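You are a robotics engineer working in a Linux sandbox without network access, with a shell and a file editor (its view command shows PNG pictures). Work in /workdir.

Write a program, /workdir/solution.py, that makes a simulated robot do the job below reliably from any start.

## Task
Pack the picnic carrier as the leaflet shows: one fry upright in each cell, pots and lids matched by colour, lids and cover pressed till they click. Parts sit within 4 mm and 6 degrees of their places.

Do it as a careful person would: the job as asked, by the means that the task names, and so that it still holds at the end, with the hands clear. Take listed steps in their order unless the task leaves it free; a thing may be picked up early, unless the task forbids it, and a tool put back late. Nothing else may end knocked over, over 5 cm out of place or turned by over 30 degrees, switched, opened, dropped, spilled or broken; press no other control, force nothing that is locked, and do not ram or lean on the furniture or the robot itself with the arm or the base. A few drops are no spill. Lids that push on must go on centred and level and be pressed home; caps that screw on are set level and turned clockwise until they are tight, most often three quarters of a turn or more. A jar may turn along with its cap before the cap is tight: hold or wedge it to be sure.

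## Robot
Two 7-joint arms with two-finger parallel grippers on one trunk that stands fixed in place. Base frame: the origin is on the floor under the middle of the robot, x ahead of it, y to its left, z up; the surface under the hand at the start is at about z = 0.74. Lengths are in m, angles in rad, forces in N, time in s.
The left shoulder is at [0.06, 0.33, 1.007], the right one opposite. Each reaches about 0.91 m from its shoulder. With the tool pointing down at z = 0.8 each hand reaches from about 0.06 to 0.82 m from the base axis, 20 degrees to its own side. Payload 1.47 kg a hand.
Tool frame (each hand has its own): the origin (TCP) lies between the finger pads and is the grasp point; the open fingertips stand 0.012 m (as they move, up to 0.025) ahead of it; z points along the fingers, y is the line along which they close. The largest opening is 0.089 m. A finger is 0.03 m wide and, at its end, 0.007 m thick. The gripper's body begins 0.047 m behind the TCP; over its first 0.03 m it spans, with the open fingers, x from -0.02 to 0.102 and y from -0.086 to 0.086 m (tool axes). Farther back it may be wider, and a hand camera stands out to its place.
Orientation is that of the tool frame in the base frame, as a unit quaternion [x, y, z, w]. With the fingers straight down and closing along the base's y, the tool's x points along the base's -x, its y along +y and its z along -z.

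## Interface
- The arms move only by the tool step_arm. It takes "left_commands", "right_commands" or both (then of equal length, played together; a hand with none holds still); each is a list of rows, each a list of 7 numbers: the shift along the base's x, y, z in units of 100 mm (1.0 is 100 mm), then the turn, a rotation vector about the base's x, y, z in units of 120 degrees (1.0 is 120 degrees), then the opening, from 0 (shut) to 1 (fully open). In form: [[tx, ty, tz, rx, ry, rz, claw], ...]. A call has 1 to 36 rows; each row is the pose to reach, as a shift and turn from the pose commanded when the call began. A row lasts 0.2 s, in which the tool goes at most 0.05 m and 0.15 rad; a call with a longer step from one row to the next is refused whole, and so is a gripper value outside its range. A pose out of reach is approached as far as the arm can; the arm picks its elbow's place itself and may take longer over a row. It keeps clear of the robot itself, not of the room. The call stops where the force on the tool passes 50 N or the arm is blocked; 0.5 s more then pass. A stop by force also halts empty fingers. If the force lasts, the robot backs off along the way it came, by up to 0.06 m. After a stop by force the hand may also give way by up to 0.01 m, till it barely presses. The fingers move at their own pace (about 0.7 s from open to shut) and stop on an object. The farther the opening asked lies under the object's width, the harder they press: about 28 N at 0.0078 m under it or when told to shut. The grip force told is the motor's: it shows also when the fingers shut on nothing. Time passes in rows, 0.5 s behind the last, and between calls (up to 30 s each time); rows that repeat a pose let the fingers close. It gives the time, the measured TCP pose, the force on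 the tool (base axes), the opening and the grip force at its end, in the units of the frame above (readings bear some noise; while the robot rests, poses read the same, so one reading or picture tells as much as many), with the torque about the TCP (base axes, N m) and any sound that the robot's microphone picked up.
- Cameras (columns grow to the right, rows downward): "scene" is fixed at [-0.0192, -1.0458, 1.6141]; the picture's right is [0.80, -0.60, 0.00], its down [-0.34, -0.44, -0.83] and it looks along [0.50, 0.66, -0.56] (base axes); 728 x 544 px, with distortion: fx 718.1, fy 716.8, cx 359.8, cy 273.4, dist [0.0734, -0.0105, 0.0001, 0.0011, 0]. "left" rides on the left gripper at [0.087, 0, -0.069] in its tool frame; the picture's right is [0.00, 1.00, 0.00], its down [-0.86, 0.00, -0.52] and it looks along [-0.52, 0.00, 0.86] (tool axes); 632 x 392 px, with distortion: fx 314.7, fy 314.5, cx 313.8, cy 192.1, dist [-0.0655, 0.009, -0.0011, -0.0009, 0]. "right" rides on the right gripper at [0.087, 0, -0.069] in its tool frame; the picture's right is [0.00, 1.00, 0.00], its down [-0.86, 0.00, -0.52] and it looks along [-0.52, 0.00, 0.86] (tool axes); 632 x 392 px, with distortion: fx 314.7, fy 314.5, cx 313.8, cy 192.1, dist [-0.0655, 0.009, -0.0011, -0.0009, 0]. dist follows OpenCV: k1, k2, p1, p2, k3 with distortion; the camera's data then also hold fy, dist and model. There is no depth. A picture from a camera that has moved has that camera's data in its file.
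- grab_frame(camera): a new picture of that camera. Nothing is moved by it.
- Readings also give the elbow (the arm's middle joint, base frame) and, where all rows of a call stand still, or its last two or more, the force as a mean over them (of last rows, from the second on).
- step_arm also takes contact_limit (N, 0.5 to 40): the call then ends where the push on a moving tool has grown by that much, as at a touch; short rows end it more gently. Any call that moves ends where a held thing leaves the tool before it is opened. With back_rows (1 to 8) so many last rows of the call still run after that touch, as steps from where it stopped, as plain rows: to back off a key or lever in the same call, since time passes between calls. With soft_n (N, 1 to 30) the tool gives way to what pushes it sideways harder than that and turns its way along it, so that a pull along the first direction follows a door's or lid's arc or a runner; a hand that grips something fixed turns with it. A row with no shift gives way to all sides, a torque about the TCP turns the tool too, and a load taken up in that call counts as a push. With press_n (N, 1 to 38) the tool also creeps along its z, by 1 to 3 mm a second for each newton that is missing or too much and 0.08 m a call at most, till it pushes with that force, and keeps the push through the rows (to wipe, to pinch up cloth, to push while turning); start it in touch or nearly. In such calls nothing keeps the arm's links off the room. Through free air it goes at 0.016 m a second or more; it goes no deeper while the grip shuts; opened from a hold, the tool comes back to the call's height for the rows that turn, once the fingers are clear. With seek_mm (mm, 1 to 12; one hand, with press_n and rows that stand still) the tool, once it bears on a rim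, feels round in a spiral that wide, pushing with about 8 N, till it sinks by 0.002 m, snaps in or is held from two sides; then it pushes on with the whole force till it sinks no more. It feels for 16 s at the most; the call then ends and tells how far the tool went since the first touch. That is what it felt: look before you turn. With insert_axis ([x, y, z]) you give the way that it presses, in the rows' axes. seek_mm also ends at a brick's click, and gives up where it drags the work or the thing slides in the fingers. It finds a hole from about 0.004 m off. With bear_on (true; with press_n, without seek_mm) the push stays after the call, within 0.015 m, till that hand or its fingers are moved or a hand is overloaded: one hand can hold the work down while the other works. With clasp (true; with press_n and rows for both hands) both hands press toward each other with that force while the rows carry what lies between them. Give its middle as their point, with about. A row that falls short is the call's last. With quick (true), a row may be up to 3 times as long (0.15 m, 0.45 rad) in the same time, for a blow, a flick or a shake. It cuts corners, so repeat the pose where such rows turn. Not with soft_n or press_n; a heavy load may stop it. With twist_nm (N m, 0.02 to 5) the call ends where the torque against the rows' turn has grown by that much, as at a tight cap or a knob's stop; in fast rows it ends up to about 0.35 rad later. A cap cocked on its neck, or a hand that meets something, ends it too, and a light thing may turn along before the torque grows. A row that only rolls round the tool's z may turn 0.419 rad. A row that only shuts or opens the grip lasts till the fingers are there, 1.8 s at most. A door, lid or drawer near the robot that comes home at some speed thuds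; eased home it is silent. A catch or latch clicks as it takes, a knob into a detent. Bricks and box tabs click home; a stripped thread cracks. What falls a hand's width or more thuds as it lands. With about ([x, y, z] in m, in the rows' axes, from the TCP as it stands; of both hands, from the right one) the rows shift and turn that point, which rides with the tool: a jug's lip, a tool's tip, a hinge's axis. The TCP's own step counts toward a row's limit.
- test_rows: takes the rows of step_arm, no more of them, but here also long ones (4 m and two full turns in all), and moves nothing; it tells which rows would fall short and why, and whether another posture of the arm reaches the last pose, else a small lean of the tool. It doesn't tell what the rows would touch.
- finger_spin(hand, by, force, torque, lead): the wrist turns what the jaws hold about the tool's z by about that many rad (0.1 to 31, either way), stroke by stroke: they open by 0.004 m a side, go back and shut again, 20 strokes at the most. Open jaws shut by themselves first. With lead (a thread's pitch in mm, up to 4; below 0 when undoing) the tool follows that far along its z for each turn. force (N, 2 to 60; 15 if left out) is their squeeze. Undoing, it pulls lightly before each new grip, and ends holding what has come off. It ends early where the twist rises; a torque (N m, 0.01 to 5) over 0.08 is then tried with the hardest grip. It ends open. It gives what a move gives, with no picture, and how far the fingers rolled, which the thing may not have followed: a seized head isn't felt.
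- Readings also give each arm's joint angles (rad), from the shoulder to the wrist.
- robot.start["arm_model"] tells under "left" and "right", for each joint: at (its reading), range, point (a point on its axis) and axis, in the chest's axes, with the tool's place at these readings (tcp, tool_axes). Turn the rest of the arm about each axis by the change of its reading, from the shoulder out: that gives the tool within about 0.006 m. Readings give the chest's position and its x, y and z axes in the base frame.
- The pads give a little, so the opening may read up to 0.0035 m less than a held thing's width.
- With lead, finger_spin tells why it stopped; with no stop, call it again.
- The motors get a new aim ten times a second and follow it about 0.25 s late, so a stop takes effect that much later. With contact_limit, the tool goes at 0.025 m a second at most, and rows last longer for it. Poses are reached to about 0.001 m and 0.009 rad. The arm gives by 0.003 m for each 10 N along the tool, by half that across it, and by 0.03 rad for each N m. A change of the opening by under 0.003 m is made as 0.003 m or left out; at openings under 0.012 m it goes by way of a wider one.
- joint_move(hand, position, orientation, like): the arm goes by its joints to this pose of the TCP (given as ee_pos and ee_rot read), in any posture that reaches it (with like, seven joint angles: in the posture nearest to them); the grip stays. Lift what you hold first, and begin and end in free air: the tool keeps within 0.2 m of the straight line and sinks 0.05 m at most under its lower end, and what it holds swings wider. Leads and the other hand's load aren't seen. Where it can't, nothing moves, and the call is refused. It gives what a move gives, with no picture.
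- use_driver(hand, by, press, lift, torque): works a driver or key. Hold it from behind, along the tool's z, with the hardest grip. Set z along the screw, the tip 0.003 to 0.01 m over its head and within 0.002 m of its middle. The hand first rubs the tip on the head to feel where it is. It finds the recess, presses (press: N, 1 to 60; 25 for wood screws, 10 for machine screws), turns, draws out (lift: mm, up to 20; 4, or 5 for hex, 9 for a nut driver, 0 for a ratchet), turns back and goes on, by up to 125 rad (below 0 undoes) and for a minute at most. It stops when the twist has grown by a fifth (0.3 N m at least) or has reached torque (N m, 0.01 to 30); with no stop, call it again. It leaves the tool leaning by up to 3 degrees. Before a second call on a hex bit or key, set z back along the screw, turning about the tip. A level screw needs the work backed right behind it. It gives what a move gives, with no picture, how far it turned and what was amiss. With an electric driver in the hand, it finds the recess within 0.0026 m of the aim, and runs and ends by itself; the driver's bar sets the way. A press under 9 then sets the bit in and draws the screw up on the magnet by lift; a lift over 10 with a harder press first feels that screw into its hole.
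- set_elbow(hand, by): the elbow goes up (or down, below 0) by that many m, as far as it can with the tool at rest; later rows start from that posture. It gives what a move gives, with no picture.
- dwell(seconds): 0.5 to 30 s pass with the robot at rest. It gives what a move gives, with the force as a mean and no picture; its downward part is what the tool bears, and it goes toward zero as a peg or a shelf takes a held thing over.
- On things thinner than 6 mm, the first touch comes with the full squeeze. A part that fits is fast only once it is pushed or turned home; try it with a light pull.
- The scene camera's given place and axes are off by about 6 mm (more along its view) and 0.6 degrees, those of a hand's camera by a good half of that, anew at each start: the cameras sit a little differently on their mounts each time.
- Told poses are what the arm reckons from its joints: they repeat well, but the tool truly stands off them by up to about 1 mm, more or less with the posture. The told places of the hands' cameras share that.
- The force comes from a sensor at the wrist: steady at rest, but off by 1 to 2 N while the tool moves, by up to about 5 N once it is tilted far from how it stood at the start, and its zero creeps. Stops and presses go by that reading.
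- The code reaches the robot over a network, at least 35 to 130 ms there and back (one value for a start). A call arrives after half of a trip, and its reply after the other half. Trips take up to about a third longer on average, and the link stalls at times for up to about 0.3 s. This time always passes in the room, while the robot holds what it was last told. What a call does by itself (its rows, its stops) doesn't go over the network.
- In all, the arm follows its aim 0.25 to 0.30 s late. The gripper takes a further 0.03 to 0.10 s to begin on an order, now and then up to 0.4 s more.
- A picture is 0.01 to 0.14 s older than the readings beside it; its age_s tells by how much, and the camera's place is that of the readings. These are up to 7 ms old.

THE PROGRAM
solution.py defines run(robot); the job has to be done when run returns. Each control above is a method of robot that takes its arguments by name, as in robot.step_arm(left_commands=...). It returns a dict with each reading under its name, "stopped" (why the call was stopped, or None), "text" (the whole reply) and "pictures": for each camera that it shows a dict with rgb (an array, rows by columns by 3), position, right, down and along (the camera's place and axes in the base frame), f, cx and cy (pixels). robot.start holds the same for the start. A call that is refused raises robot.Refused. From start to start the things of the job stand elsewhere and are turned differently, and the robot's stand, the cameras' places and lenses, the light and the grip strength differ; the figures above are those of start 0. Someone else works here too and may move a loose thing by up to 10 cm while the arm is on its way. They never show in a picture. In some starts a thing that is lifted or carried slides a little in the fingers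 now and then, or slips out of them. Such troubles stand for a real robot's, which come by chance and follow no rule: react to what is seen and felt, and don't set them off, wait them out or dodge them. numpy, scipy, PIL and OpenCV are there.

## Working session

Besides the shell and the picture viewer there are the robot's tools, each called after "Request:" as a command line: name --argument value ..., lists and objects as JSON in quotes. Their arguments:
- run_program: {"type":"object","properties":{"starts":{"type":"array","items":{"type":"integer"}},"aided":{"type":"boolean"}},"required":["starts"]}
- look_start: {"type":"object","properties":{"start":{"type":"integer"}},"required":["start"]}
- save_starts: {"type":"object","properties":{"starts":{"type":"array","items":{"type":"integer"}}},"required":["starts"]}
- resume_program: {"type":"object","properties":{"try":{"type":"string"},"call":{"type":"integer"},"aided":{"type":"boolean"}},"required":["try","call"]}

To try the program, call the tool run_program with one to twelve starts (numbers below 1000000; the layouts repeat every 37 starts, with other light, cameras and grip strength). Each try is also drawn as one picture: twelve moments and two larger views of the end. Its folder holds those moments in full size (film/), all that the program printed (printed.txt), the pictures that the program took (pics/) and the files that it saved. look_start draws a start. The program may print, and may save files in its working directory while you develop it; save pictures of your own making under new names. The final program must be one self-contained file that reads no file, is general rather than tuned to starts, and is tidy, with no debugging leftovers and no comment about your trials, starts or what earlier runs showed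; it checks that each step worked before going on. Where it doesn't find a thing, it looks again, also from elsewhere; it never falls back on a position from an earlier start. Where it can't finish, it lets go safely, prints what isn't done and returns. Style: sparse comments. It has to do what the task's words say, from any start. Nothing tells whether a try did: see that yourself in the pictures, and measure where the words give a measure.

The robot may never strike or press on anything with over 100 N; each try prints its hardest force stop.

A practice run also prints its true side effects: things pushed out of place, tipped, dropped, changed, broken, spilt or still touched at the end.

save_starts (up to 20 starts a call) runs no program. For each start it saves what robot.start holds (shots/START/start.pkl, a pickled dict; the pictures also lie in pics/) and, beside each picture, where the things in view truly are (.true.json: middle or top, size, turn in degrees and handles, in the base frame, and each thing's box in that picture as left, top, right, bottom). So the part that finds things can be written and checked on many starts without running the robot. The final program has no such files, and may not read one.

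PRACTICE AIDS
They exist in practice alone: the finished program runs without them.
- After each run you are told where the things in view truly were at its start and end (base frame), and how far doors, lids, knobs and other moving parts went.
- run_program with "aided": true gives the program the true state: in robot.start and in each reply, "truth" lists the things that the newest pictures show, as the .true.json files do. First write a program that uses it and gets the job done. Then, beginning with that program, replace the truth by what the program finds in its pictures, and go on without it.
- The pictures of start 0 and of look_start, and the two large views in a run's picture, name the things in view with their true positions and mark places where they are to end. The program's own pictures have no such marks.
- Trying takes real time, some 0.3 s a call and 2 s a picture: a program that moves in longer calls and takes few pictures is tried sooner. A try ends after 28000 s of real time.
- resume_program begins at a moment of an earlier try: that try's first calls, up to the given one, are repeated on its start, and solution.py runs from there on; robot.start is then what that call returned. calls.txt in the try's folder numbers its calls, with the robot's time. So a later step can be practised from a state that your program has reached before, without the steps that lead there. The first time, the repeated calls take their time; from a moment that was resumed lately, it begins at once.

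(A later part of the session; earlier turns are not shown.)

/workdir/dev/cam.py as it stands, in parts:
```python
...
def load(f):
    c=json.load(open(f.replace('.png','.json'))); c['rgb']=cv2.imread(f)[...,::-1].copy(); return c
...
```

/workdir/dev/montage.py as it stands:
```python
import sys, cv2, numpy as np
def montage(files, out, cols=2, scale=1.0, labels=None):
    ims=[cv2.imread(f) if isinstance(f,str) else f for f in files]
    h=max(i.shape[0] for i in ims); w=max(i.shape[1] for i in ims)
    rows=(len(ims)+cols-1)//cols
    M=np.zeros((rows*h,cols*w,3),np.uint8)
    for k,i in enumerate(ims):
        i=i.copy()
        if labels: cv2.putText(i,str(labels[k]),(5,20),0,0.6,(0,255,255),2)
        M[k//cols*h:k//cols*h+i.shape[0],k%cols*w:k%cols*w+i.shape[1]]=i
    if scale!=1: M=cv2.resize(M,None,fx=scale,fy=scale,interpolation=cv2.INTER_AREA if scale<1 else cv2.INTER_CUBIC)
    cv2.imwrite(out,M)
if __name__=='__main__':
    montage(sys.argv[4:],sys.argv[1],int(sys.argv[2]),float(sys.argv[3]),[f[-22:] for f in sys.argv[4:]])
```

View /workdir/tmp/m1.png

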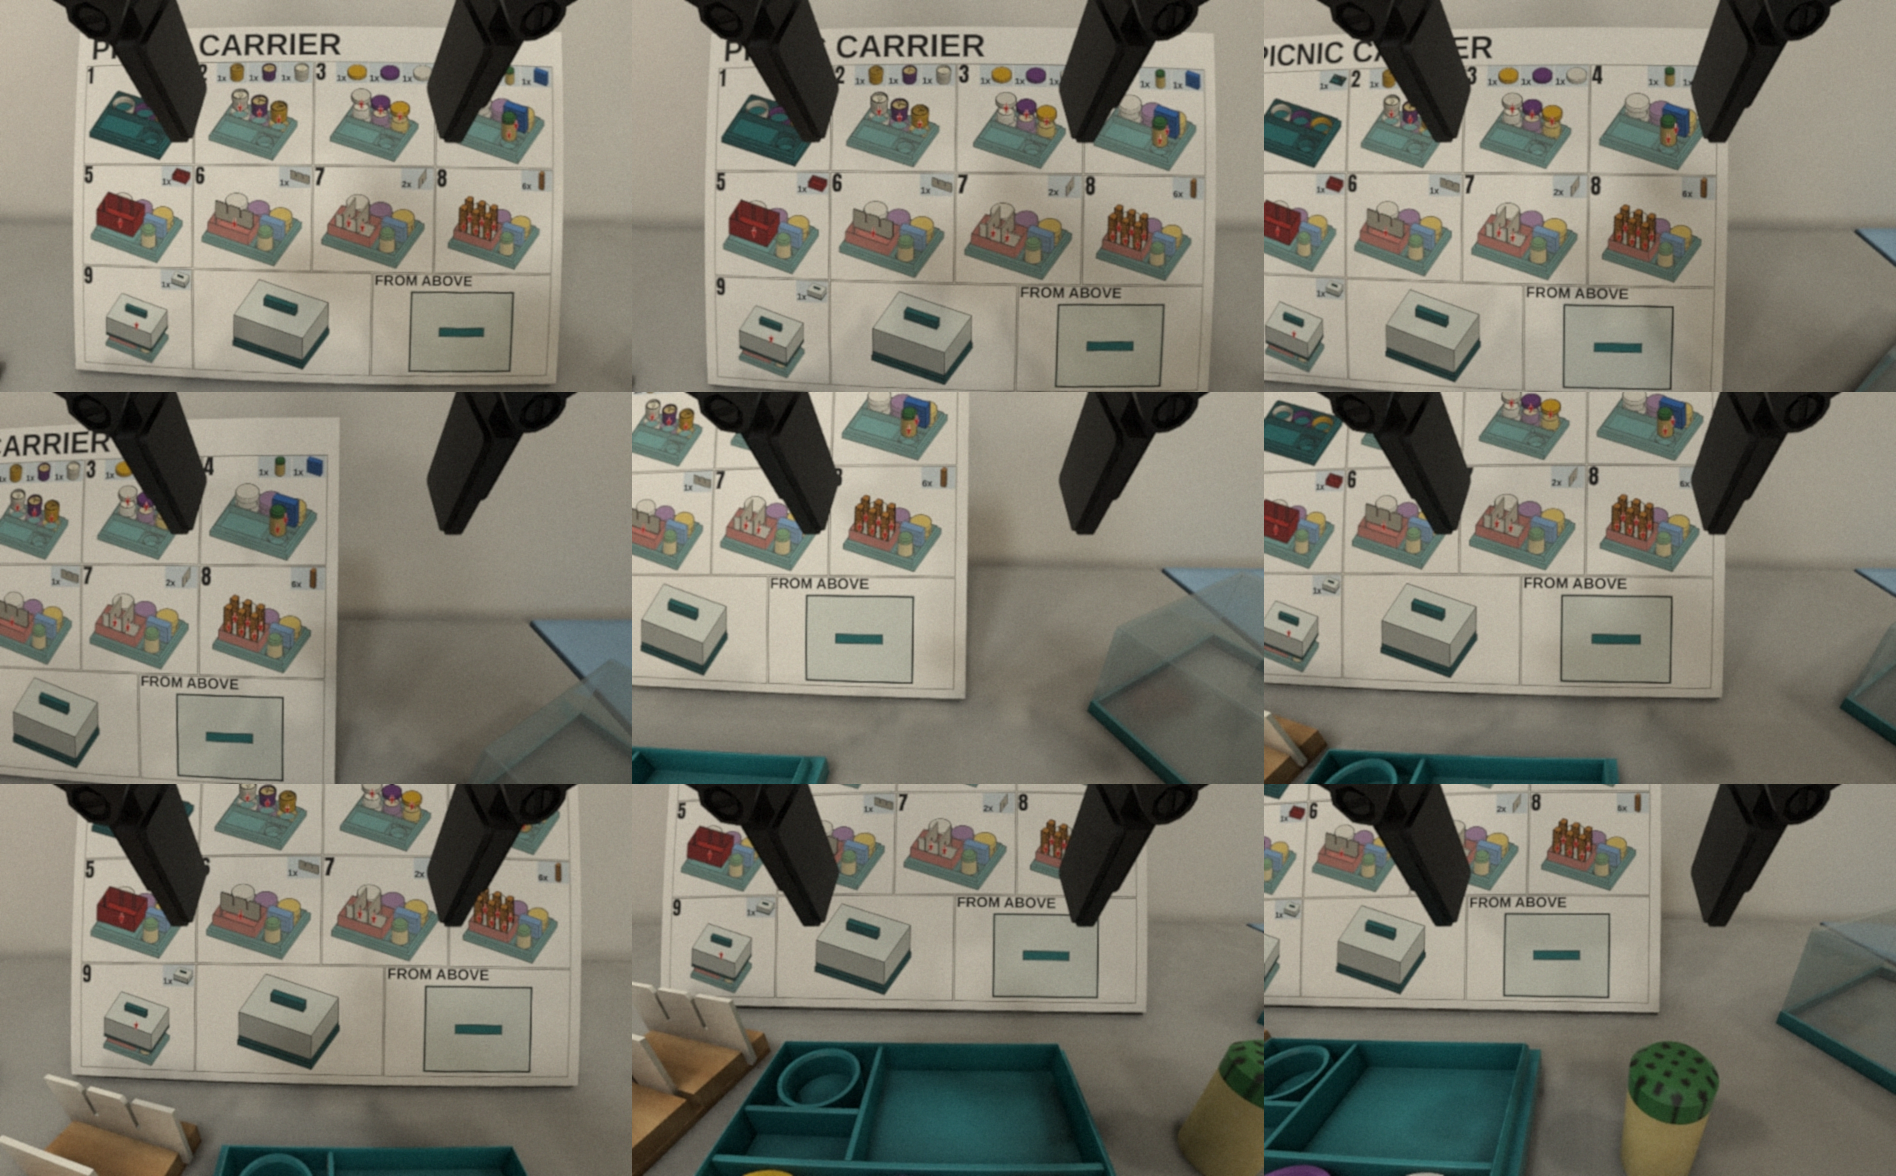

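```bash
cd /workdir; python3 - <<'E'
import sys,glob,cv2,numpy as np
a=cv2.imread('runs/004_start0/pics/005_right.png')[::-1,::-1]
b=cv2.imread('runs/004_start0/pics/009_right.png')[::-1,::-1]
c=cv2.imread('runs/004_start0/pics/012_right.png')[::-1,::-1]
A=cv2.resize(a[55:280,75:565],None,fx=3.5,fy=3.5,interpolation=cv2.INTER_CUBIC)
B=cv2.resize(c[55:280,0:340],None,fx=3.5,fy=3.5,interpolation=cv2.INTER_CUBIC)
M=np.zeros((A.shape[0]+B.shape[0],A.shape[1],3),np.uint8); M[:A.shape[0]]=A; M[A.shape[0]:,:B.shape[1]]=B
cv2.imwrite('tmp/m1.png',np.clip(M*1.3,0,255).astype(np.uint8))
E
```

```text
(no output)
```

View /workdir/tmp/m1.png

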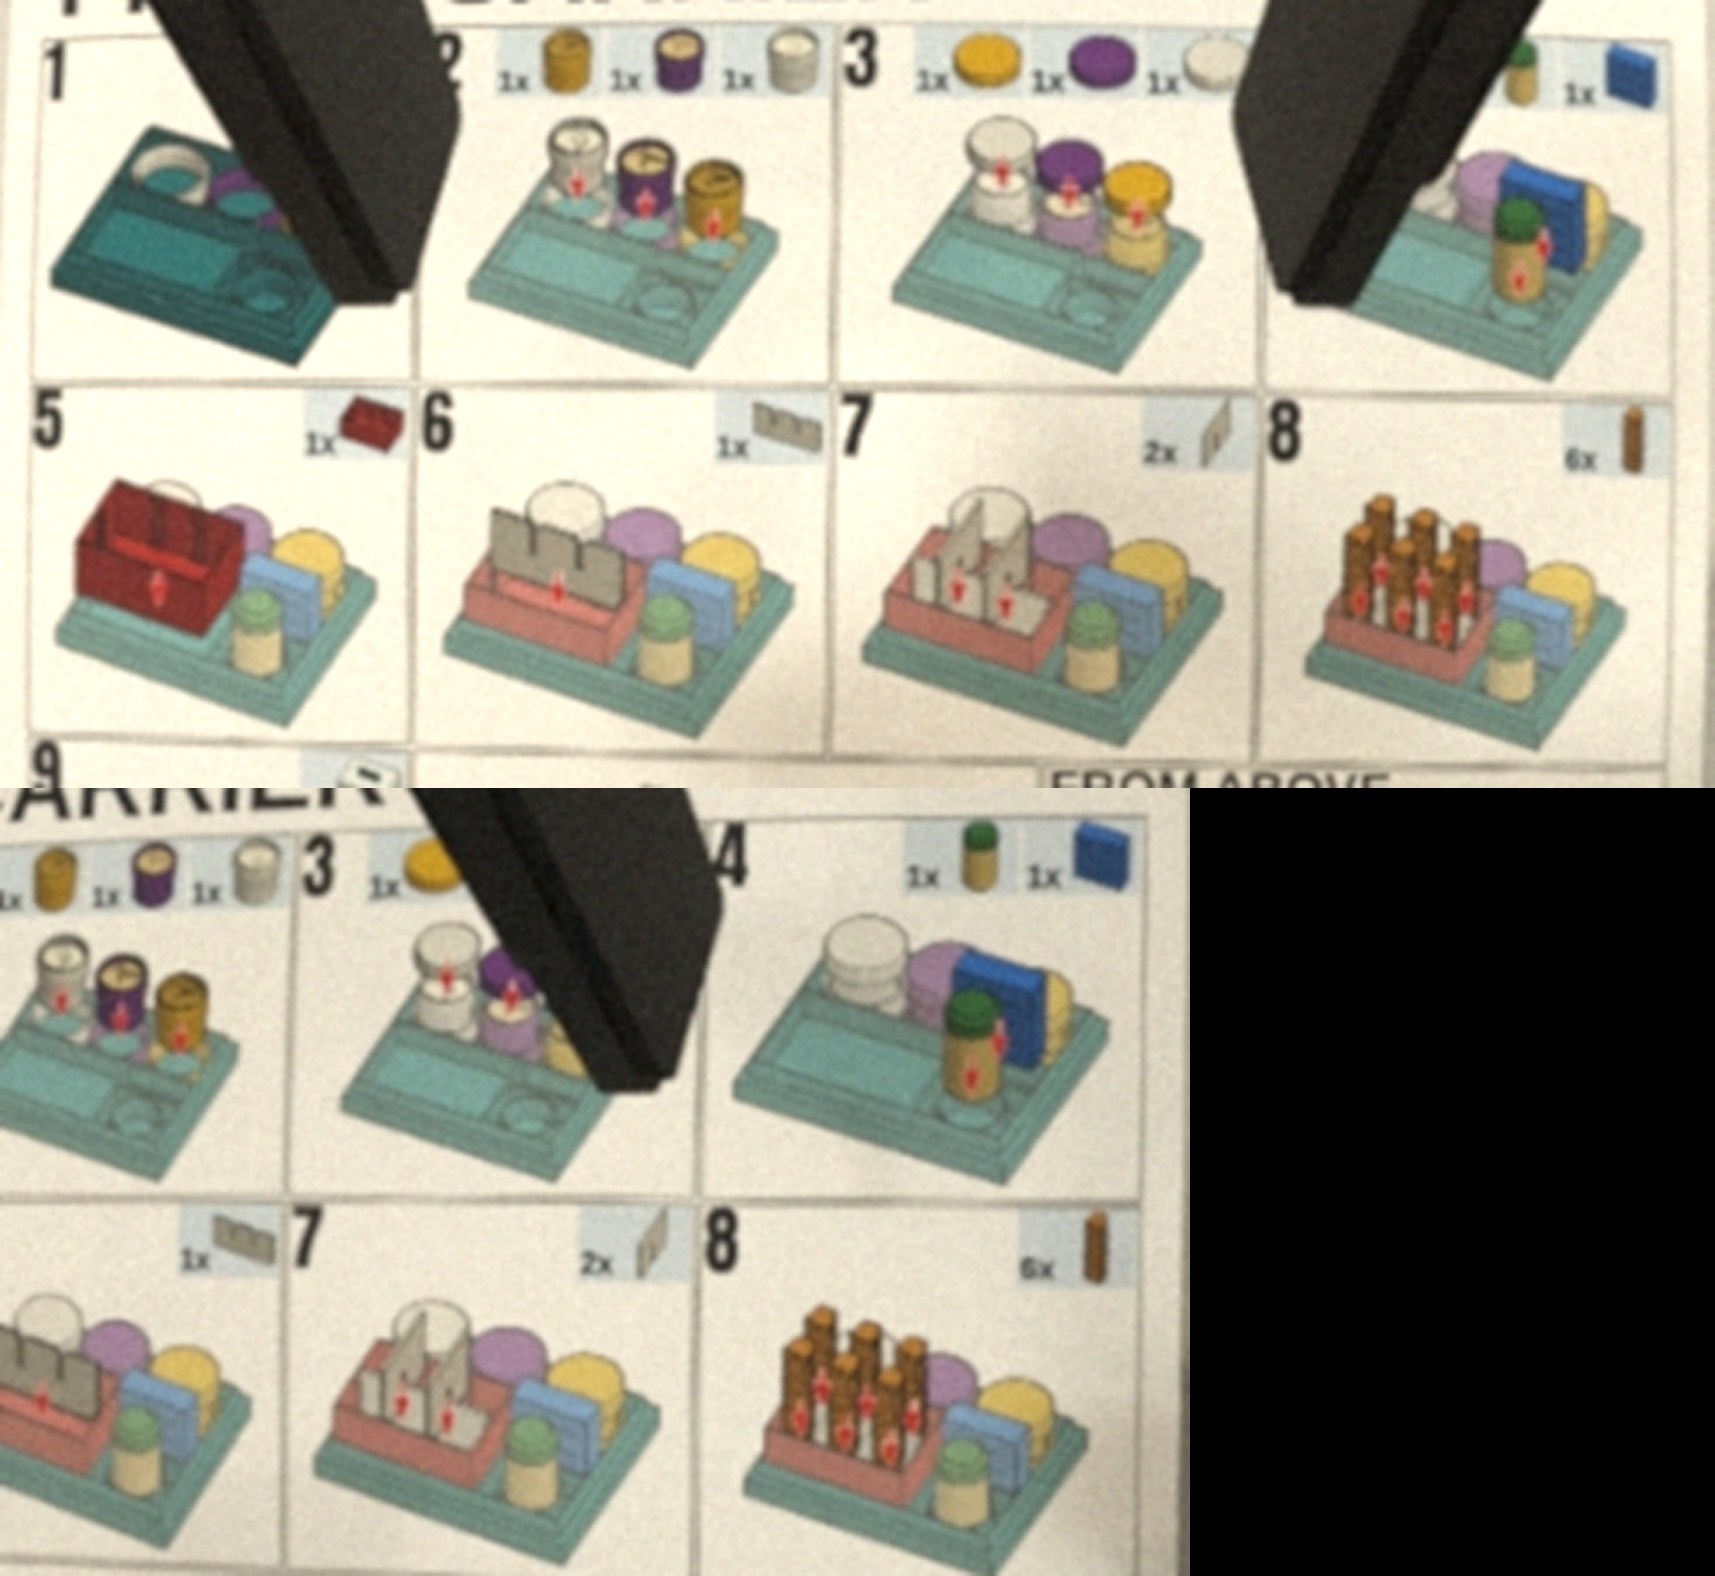

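```bash
cd /workdir; cat > dev/lib0.py <<'E'
import numpy as np, cv2, pickle, time
from scipy.spatial.transform import Rotation as Rot

DOWN = Rot.from_quat([0, 1, 0, 0])
def tool(yaw=0.0, pitch=0.0):
    return Rot.from_euler('z', yaw, degrees=True) * Rot.from_euler('y', -pitch, degrees=True) * DOWN
CAMP = np.array([0.087, 0, -0.069]); CAMA = np.array([-0.517, 0, 0.856])

class Arm:
    def __init__(s, robot, side):
        s.robot, s.side = robot, side
        s.take(robot.start); s.claw = 1.0; s.yaw = 0; s.pitch = 0
    def take(s, r):
        s.last = r
        s.p = np.array(r[s.side + '_ee_pos']); s.R = Rot.from_quat(r[s.side + '_ee_rot'])
    def move(s, p=None, yaw=None, pitch=None, claw=None, step=0.045, **kw):
        p = s.p if p is None else np.array(p, float)
        yaw = s.yaw if yaw is None else yaw; pitch = s.pitch if pitch is None else pitch
        claw = s.claw if claw is None else claw
        n = max(1, int(np.ceil(max(np.linalg.norm(p - s.p) / step, np.hypot(yaw - s.yaw, pitch - s.pitch) / 7.5))))
        poses = [(s.p + (p - s.p) * k / n, tool(s.yaw + (yaw - s.yaw) * k / n, s.pitch + (pitch - s.pitch) * k / n)) for k in range(1, n + 1)]
        for i in range(0, n, 20):
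            rows = [list((q - s.p) * 10) + list((R * s.R.inv()).as_rotvec() / np.radians(120)) + [claw] for q, R in poses[i:i + 20]]
            r = s.robot.step_arm(**{s.side + '_commands': rows}, **kw)
            s.take(r)
        s.yaw, s.pitch, s.claw = yaw, pitch, claw
        e = np.linalg.norm(s.p - p)
        if e > 0.003 or r['stopped']: print('short', s.side, p.round(3), yaw, pitch, round(e, 4), r['stopped'])
        return r
    def look(s, P, yaw, pitch, d, tag=''):
        T = tool(yaw, pitch)
        p = np.array(P) - T.apply(CAMA) * d - T.apply(CAMP)
        if np.linalg.norm(p - s.p) > 0.05 or abs(yaw - s.yaw) > 20:
            z = max(p[2], s.p[2], 0.90)
            if s.p[2] < z - 0.01: s.move([*s.p[:2], z])
            s.move([*p[:2], z], yaw, pitch)
        s.move(p, yaw, pitch)
        g = s.robot.grab_frame(camera=s.side)
        c = dict(g['pictures'][s.side]); c['tcp'] = s.p; c['quat'] = s.R.as_quat(); c['tag'] = tag; c['side'] = s.side; c['truth'] = g.get('truth')
        PICS.append(c)
        return c
PICS = []
E
cat dev/lib0.py > solution.py; cat >> solution.py <<'E'

def run(robot):
    R = Arm(robot, 'right'); L = Arm(robot, 'left')
    L.move([0.45, 0.50, 1.05])
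    B = [0.651, 0.017, 0.76]
    for yaw, pitch, d in [(0, 0, 0.2), (0, -28, 0.19), (0, 25, 0.2), (-45, 10, 0.2), (-90, 0, 0.2), (-90, -28, 0.19), (-135, 0, 0.22), (-180, -30, 0.2), (-180, 0, 0.22), (-270, 0, 0.2), (-270, 25, 0.22)]:
        R.look(B, yaw, pitch, d, 'base')
    for yaw, pitch, d in [(-270, 0, 0.2), (-180, -30, 0.2), (-90, 0, 0.2), (-90, 30, 0.22), (0, 20, 0.22), (0, 0, 0.2)]:
        R.look([0.76, -0.37, 0.80], yaw, pitch, d + 0.05, 'cover')
    for P in [[0.53, -0.285, 0.77], [0.5, -0.16, 0.76], [0.43, -0.33, 0.75], [0.659, -0.137, 0.78]]:
        for yaw, pitch, d in [(0, -28, 0.17), (0, 25, 0.19), (-90, 25, 0.19)]:
            R.look(P, yaw, pitch, d, 'pots')
    R.move([0.45, -0.4, 1.0], 0, 0)
    for P, tag in [([0.492, 0.139, 0.775], 'holder'), ([0.69, 0.182, 0.775], 'rack')]:
        for yaw, pitch, d in [(0, -28, 0.17), (0, 0, 0.17), (0, 25, 0.19), (54, 0, 0.17), (90, 20, 0.18), (144, 0, 0.18), (180, -30, 0.17), (270, 0, 0.18)]:
            L.look(P, yaw, pitch, d, tag)
    for yaw, pitch, d in [(270, 0, 0.18), (180, -30, 0.2), (90, 20, 0.2), (0, 25, 0.2), (0, 0, 0.2)]:
        L.look([0.66, 0.38, 0.765], yaw, pitch, d, 'fries')
    for yaw, pitch, d in [(0, -28, 0.17), (44, 20, 0.18), (134, 20, 0.18)]:
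        L.look([0.475, 0.304, 0.78], yaw, pitch, d, 'ice')
    pickle.dump(PICS, open('close0.pkl', 'wb'))
E
```

```text
(no output)
```

Request:
run_program --starts '[0]'

```text
start 0: the program crashed; ended at 8 s after 7 calls; force stops 0; side effects: none; picture: runs/005_start0/film.png
truly, at the start (base frame, m): carrier base middle [0.651, 0.017, 0.754], turned 90.0 degrees; mayonnaise pot middle [0.499, -0.277, 0.761], turned -90.0 degrees; horseradish pot middle [0.567, -0.292, 0.761], turned -140.0 degrees; mustard pot middle [0.537, -0.12, 0.761], turned -112.0 degrees; ice pack middle [0.475, 0.304, 0.771], turned 134.0 degrees; parmesan shaker middle [0.659, -0.137, 0.773], turned 143.0 degrees; fry holder middle [0.492, 0.139, 0.765], turned 144.0 degrees; long divider middle [0.728, 0.172, 0.771], turned -104.0 degrees; short divider middle [0.69, 0.182, 0.771], turned -104.0 degrees; short divider middle [0.651, 0.191, 0.771], turned -104.0 degrees; zucchini fry middle [0.6, 0.409, 0.762], turned -72.0 degrees; zucchini fry middle [0.611, 0.369, 0.762], turned -79.0 degrees; zucchini fry middle [0.623, 0.32, 0.762], turned -73.0 degrees; zucchini fry middle [0.704, 0.44, 0.762], turned -77.0 degrees; zucchini fry middle [0.716, 0.391, 0.762], turned -71.0 degrees; zucchini fry middle [0.727, 0.349, 0.762], turned -75.0 degrees
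truly, at the end (base frame, m): carrier base middle [0.651, 0.017, 0.754], turned 90.0 degrees; mayonnaise pot middle [0.499, -0.277, 0.761], turned -90.0 degrees; horseradish pot middle [0.567, -0.292, 0.761], turned -140.0 degrees; mustard pot middle [0.537, -0.12, 0.761], turned -112.0 degrees; ice pack middle [0.475, 0.304, 0.771], turned 134.0 degrees; parmesan shaker middle [0.659, -0.137, 0.773], turned 143.0 degrees; fry holder middle [0.492, 0.139, 0.765], turned 144.0 degrees; long divider middle [0.728, 0.172, 0.771], turned -104.0 degrees; short divider middle [0.69, 0.182, 0.771], turned -104.0 degrees; short divider middle [0.651, 0.191, 0.771], turned -104.0 degrees; zucchini fry middle [0.6, 0.409, 0.762], turned -72.0 degrees; zucchini fry middle [0.611, 0.369, 0.762], turned -79.0 degrees; zucchini fry middle [0.623, 0.32, 0.762], turned -73.0 degrees; zucchini fry middle [0.704, 0.44, 0.762], turned -77.0 degrees; zucchini fry middle [0.716, 0.391, 0.762], turned -71.0 degrees; zucchini fry middle [0.727, 0.349, 0.762], turned -75.0 degrees
short right [0.635 0.017 1.085] 0 0 0.0334 None
short right [0.685 0.017 0.9  ] 0 -28 0.0377 None
Traceback (most recent call last):
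  File "solution.py", line 49, in run
    R.look(B, yaw, pitch, d, 'base')
    ~~~~~~^^^^^^^^^^^^^^^^^^^^^^^^^^
  File "solution.py", line 37, in look
    s.move(p, yaw, pitch)
    ~~~~~~^^^^^^^^^^^^^^^
  File "solution.py", line 24, in move
    r = s.robot.step_arm(**{s.side + '_commands': rows}, **kw)
Refused: row 1 steps farther than a row can; nothing moved
```

```bash
cd /workdir; cat > dev/lib0.py <<'E'
import numpy as np, cv2, pickle, time
from scipy.spatial.transform import Rotation as Rot

DOWN = Rot.from_quat([0, 1, 0, 0])
def tool(yaw=0.0, pitch=0.0):
    return Rot.from_euler('z', yaw, degrees=True) * Rot.from_euler('y', -pitch, degrees=True) * DOWN
CAMP = np.array([0.087, 0, -0.069]); CAMA = np.array([-0.517, 0, 0.856])
def slack(side, p, R):
    S = np.array([0.06, 0.33 if side == 'left' else -0.33, 1.007]); z = R.apply([0, 0, 1])
    d = p - 0.2467 * z - S; a = d @ z
    return 0.6488 - np.hypot(a, np.linalg.norm(d - a * z) - 0.076)

class Arm:
    def __init__(s, robot, side):
        s.robot, s.side = robot, side
        s.take(robot.start); s.claw = 1.0; s.yaw = 0; s.pitch = 0
    def take(s, r):
        s.last = r
        s.p = np.array(r[s.side + '_ee_pos']); s.R = Rot.from_quat(r[s.side + '_ee_rot'])
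    def move(s, p=None, yaw=None, pitch=None, claw=None, step=0.045, **kw):
        p = s.p if p is None else np.array(p, float)
        yaw = s.yaw if yaw is None else yaw; pitch = s.pitch if pitch is None else pitch
        claw = s.claw if claw is None else claw
        n = max(1, int(np.ceil(max(np.linalg.norm(p - s.p) / step, np.hypot(yaw - s.yaw, pitch - s.pitch) / 7.5))))
        poses = [(s.p + (p - s.p) * k / n, tool(s.yaw + (yaw - s.yaw) * k / n, s.pitch + (pitch - s.pitch) * k / n)) for k in range(1, n + 1)]
        for i in range(0, n, 20):
            part = poses[i:i + 20]; q, R = part[0]
            rv = (R * s.R.inv()).as_rotvec()
            m = int(np.ceil(max(np.linalg.norm(q - s.p) / 0.048, np.linalg.norm(rv) / 0.145)))
            part = [(s.p + (q - s.p) * k / m, Rot.from_rotvec(rv * k / m) * s.R) for k in range(1, m)] + part
            rows = [list((q - s.p) * 10) + list((R * s.R.inv()).as_rotvec() / np.radians(120)) + [claw] for q, R in part]
            r = s.robot.step_arm(**{s.side + '_commands': rows}, **kw)
            s.take(r)
        s.yaw, s.pitch, s.claw = yaw, pitch, claw
        e = np.linalg.norm(s.p - p); ea = (s.R * tool(yaw, pitch).inv()).magnitude()
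        if e > 0.003 or r['stopped'] or ea > 0.02: print('short', s.side, p.round(3), yaw, pitch, round(e, 4), round(ea, 3), r['stopped'], 'slack', round(slack(s.side, p, tool(yaw, pitch)), 3), r[s.side + '_joint angles'])
        return r
    def look(s, P, yaw, pitch, d, tag=''):
        T = tool(yaw, pitch)
        p = np.array(P) - T.apply(CAMA) * d - T.apply(CAMP)
        z = max(p[2], 0.88)
        if min(slack(s.side, p, T), slack(s.side, np.array([*p[:2], z]), T)) < 0.005:
            print('skip', s.side, tag, yaw, pitch); return
        if s.p[2] < z - 0.01: s.move([*s.p[:2], z])
        if abs(yaw - s.yaw) > 60: s.move([s.p[0] - 0.08, s.p[1], max(z, s.p[2])], pitch=0); s.move([p[0] - 0.08, p[1], z], yaw, 0)
        s.move([*p[:2], z], yaw, pitch)
        if z > p[2]: s.move(p, yaw, pitch)
        return s.snap(tag)
    def snap(s, tag=''):
        g = s.robot.grab_frame(camera=s.side)
        c = dict(g['pictures'][s.side]); c['tcp'] = s.p; c['quat'] = s.R.as_quat(); c['tag'] = tag; c['side'] = s.side; c['truth'] = g.get('truth')
        c['yaw'], c['pitch'] = s.yaw, s.pitch
        PICS.append(c)
        return c
PICS = []
E
cat dev/lib0.py > solution.py; cat >> solution.py <<'E'

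def run(robot):
    R = Arm(robot, 'right'); L = Arm(robot, 'left')
    L.move([0.45, 0.50, 1.05], 30)
    B = [0.651, 0.017, 0.76]
    for yaw, pitch, d in [(0, 0, 0.2), (0, -12, 0.18), (0, 25, 0.2), (-45, 10, 0.2), (-90, 0, 0.2), (-90, -28, 0.19), (-135, 0, 0.22), (-180, -30, 0.19), (-180, 0, 0.19), (-270, 0, 0.2), (-270, 25, 0.22)]:
        R.look(B, yaw, pitch, d, 'base')
    for yaw, pitch, d in [(-270, 0, 0.2), (-180, -30, 0.2), (-135, -25, 0.2), (-60, 20, 0.22), (-20, 30, 0.22), (-20, 10, 0.2)]:
        R.look([0.76, -0.37, 0.80], yaw, pitch, d + 0.05, 'cover')
    for P in [[0.53, -0.285, 0.77], [0.5, -0.16, 0.76], [0.43, -0.33, 0.75], [0.659, -0.137, 0.78]]:
        for yaw, pitch, d in [(-20, -28, 0.17), (-20, 25, 0.19), (-75, 25, 0.19)]:
            R.look(P, yaw, pitch, d, 'pots')
    R.move([0.45, -0.4, 1.0], -20, 0)
    for P, tag in [([0.492, 0.139, 0.775], 'holder'), ([0.69, 0.182, 0.775], 'rack')]:
        for yaw, pitch, d in [(0, -28, 0.17), (0, 0, 0.17), (0, 25, 0.19), (54, 0, 0.17), (90, 20, 0.18), (144, 0, 0.18), (180, -30, 0.17), (270, 0, 0.18)]:
            L.look(P, yaw, pitch, d, tag)
    for yaw, pitch, d in [(270, 0, 0.18), (180, -30, 0.2), (90, 20, 0.2), (20, 25, 0.2), (20, 0, 0.2)]:
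        L.look([0.66, 0.38, 0.765], yaw, pitch, d, 'fries')
    for yaw, pitch, d in [(20, -28, 0.17), (44, 20, 0.18), (134, 20, 0.18)]:
        L.look([0.475, 0.304, 0.78], yaw, pitch, d, 'ice')
    L.look(B, 30, 0, 0.2, 'base'); L.look(B, 150, -30, 0.19, 'base')
    pickle.dump(PICS, open('close0.pkl', 'wb'))
E
```

```text
(no output)
```

Request:
run_program --starts '[0]' --aided true

```text
start 0: the program ran to its end; ended at 256 s after 218 calls; force stops 0; side effects: none; picture: runs/006_start0/film.png
truly, at the start (base frame, m): carrier base middle [0.651, 0.017, 0.754], turned 90.0 degrees; mayonnaise pot middle [0.499, -0.277, 0.761], turned -90.0 degrees; horseradish pot middle [0.567, -0.292, 0.761], turned -140.0 degrees; mustard pot middle [0.537, -0.12, 0.761], turned -112.0 degrees; ice pack middle [0.475, 0.304, 0.771], turned 134.0 degrees; parmesan shaker middle [0.659, -0.137, 0.773], turned 143.0 degrees; fry holder middle [0.492, 0.139, 0.765], turned 144.0 degrees; long divider middle [0.728, 0.172, 0.771], turned -104.0 degrees; short divider middle [0.69, 0.182, 0.771], turned -104.0 degrees; short divider middle [0.651, 0.191, 0.771], turned -104.0 degrees; zucchini fry middle [0.6, 0.409, 0.762], turned -72.0 degrees; zucchini fry middle [0.611, 0.369, 0.762], turned -79.0 degrees; zucchini fry middle [0.623, 0.32, 0.762], turned -73.0 degrees; zucchini fry middle [0.704, 0.44, 0.762], turned -77.0 degrees; zucchini fry middle [0.716, 0.391, 0.762], turned -71.0 degrees; zucchini fry middle [0.727, 0.349, 0.762], turned -75.0 degrees
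truly, at the end (base frame, m): carrier base middle [0.651, 0.017, 0.754], turned 90.0 degrees; mayonnaise pot middle [0.499, -0.277, 0.761], turned -90.0 degrees; horseradish pot middle [0.567, -0.292, 0.761], turned -140.0 degrees; mustard pot middle [0.537, -0.12, 0.761], turned -112.0 degrees; ice pack middle [0.475, 0.304, 0.771], turned 134.0 degrees; parmesan shaker middle [0.659, -0.137, 0.773], turned 143.0 degrees; fry holder middle [0.492, 0.139, 0.765], turned 144.0 degrees; long divider middle [0.728, 0.172, 0.771], turned -104.0 degrees; short divider middle [0.69, 0.182, 0.771], turned -104.0 degrees; short divider middle [0.651, 0.191, 0.771], turned -104.0 degrees; zucchini fry middle [0.6, 0.409, 0.762], turned -72.0 degrees; zucchini fry middle [0.611, 0.369, 0.762], turned -79.0 degrees; zucchini fry middle [0.623, 0.32, 0.762], turned -73.0 degrees; white pot lid middle [0.476, -0.357, 0.746], turned -61.0 degrees; purple pot lid middle [0.485, -0.2, 0.746], turned 87.0 degrees; yellow pot lid middle [0.413, -0.275, 0.746], turned 75.0 degrees
skip right base 0 -12
skip right base -135 0
skip right cover -270 0
skip right pots -20 -28
skip left rack 0 -28
```

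```bash
cd /workdir; ls . runs/006_start0; python3 - <<'E'
import sys,glob,cv2,pickle; sys.path.insert(0,'dev')
from montage import montage
P=pickle.load(open(glob.glob('runs/006_start0/**/close0.pkl',recursive=True)[0],'rb'))
pickle.dump(P,open('dev/close0.pkl','wb'))
seen={}
for c in P:
    for t in c['truth'] or []:
        if 'lid' in t['name'] or 'cover' in t['name'] or t['name'] not in ''.join(seen): seen[t['name']]=t
for k,v in seen.items(): print(v)
for tag in ['base','cover','pots','holder','rack','fries','ice']:
    idx=[i for i,c in enumerate(P) if c['tag']==tag]
    montage([P[i]['rgb'][...,::-1] for i in idx],f'tmp/{tag}.png',3,1,[f"{i} y{P[i]['yaw']} p{P[i]['pitch']}" for i in idx])
E
```

```text
.:
dev
pics
runs
shots
solution.py
start0
tmp

runs/006_start0:
calls.txt
close0.pkl
film
film.png
pics
printed.txt
solution.py
{'name': 'carrier base', 'centre': [0.651, 0.017, 0.754], 'size': [0.182, 0.144, 0.028], 'yaw': 90.0, 'tilt': 0, 'foot_top_z': [0.74, 0.768]}
{'name': 'mayonnaise pot', 'centre': [0.499, -0.277, 0.761], 'size': [0.044, 0.044, 0.042], 'yaw': -90.0, 'tilt': 0, 'foot_top_z': [0.74, 0.782]}
{'name': 'horseradish pot', 'centre': [0.567, -0.292, 0.761], 'size': [0.044, 0.044, 0.042], 'yaw': -140.0, 'tilt': 0, 'foot_top_z': [0.74, 0.782]}
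{'name': 'mustard pot', 'centre': [0.537, -0.12, 0.761], 'size': [0.044, 0.044, 0.042], 'yaw': -112.0, 'tilt': 0, 'foot_top_z': [0.74, 0.782]}
{'name': 'ice pack', 'centre': [0.475, 0.304, 0.771], 'size': [0.054, 0.02, 0.062], 'yaw': 134.0, 'tilt': 0, 'foot_top_z': [0.74, 0.802]}
{'name': 'parmesan shaker', 'centre': [0.659, -0.137, 0.773], 'size': [0.034, 0.034, 0.066], 'yaw': 143.0, 'tilt': 0, 'foot_top_z': [0.74, 0.806]}
{'name': 'fry holder', 'centre': [0.492, 0.139, 0.765], 'size': [0.102, 0.069, 0.05], 'yaw': 144.0, 'tilt': 0, 'foot_top_z': [0.74, 0.79]}
{'name': 'long divider', 'centre': [0.728, 0.172, 0.771], 'size': [0.095, 0.003, 0.05], 'yaw': -104.0, 'tilt': 0, 'foot_top_z': [0.746, 0.796]}
{'name': 'short divider', 'centre': [0.69, 0.182, 0.771], 'size': [0.062, 0.003, 0.05], 'yaw': -104.0, 'tilt': 0, 'foot_top_z': [0.746, 0.796]}
{'name': 'zucchini fry', 'centre': [0.6, 0.409, 0.762], 'size': [0.021, 0.019, 0.076], 'yaw': -72.0, 'tilt': 90, 'foot_top_z': [0.753, 0.772]}
```

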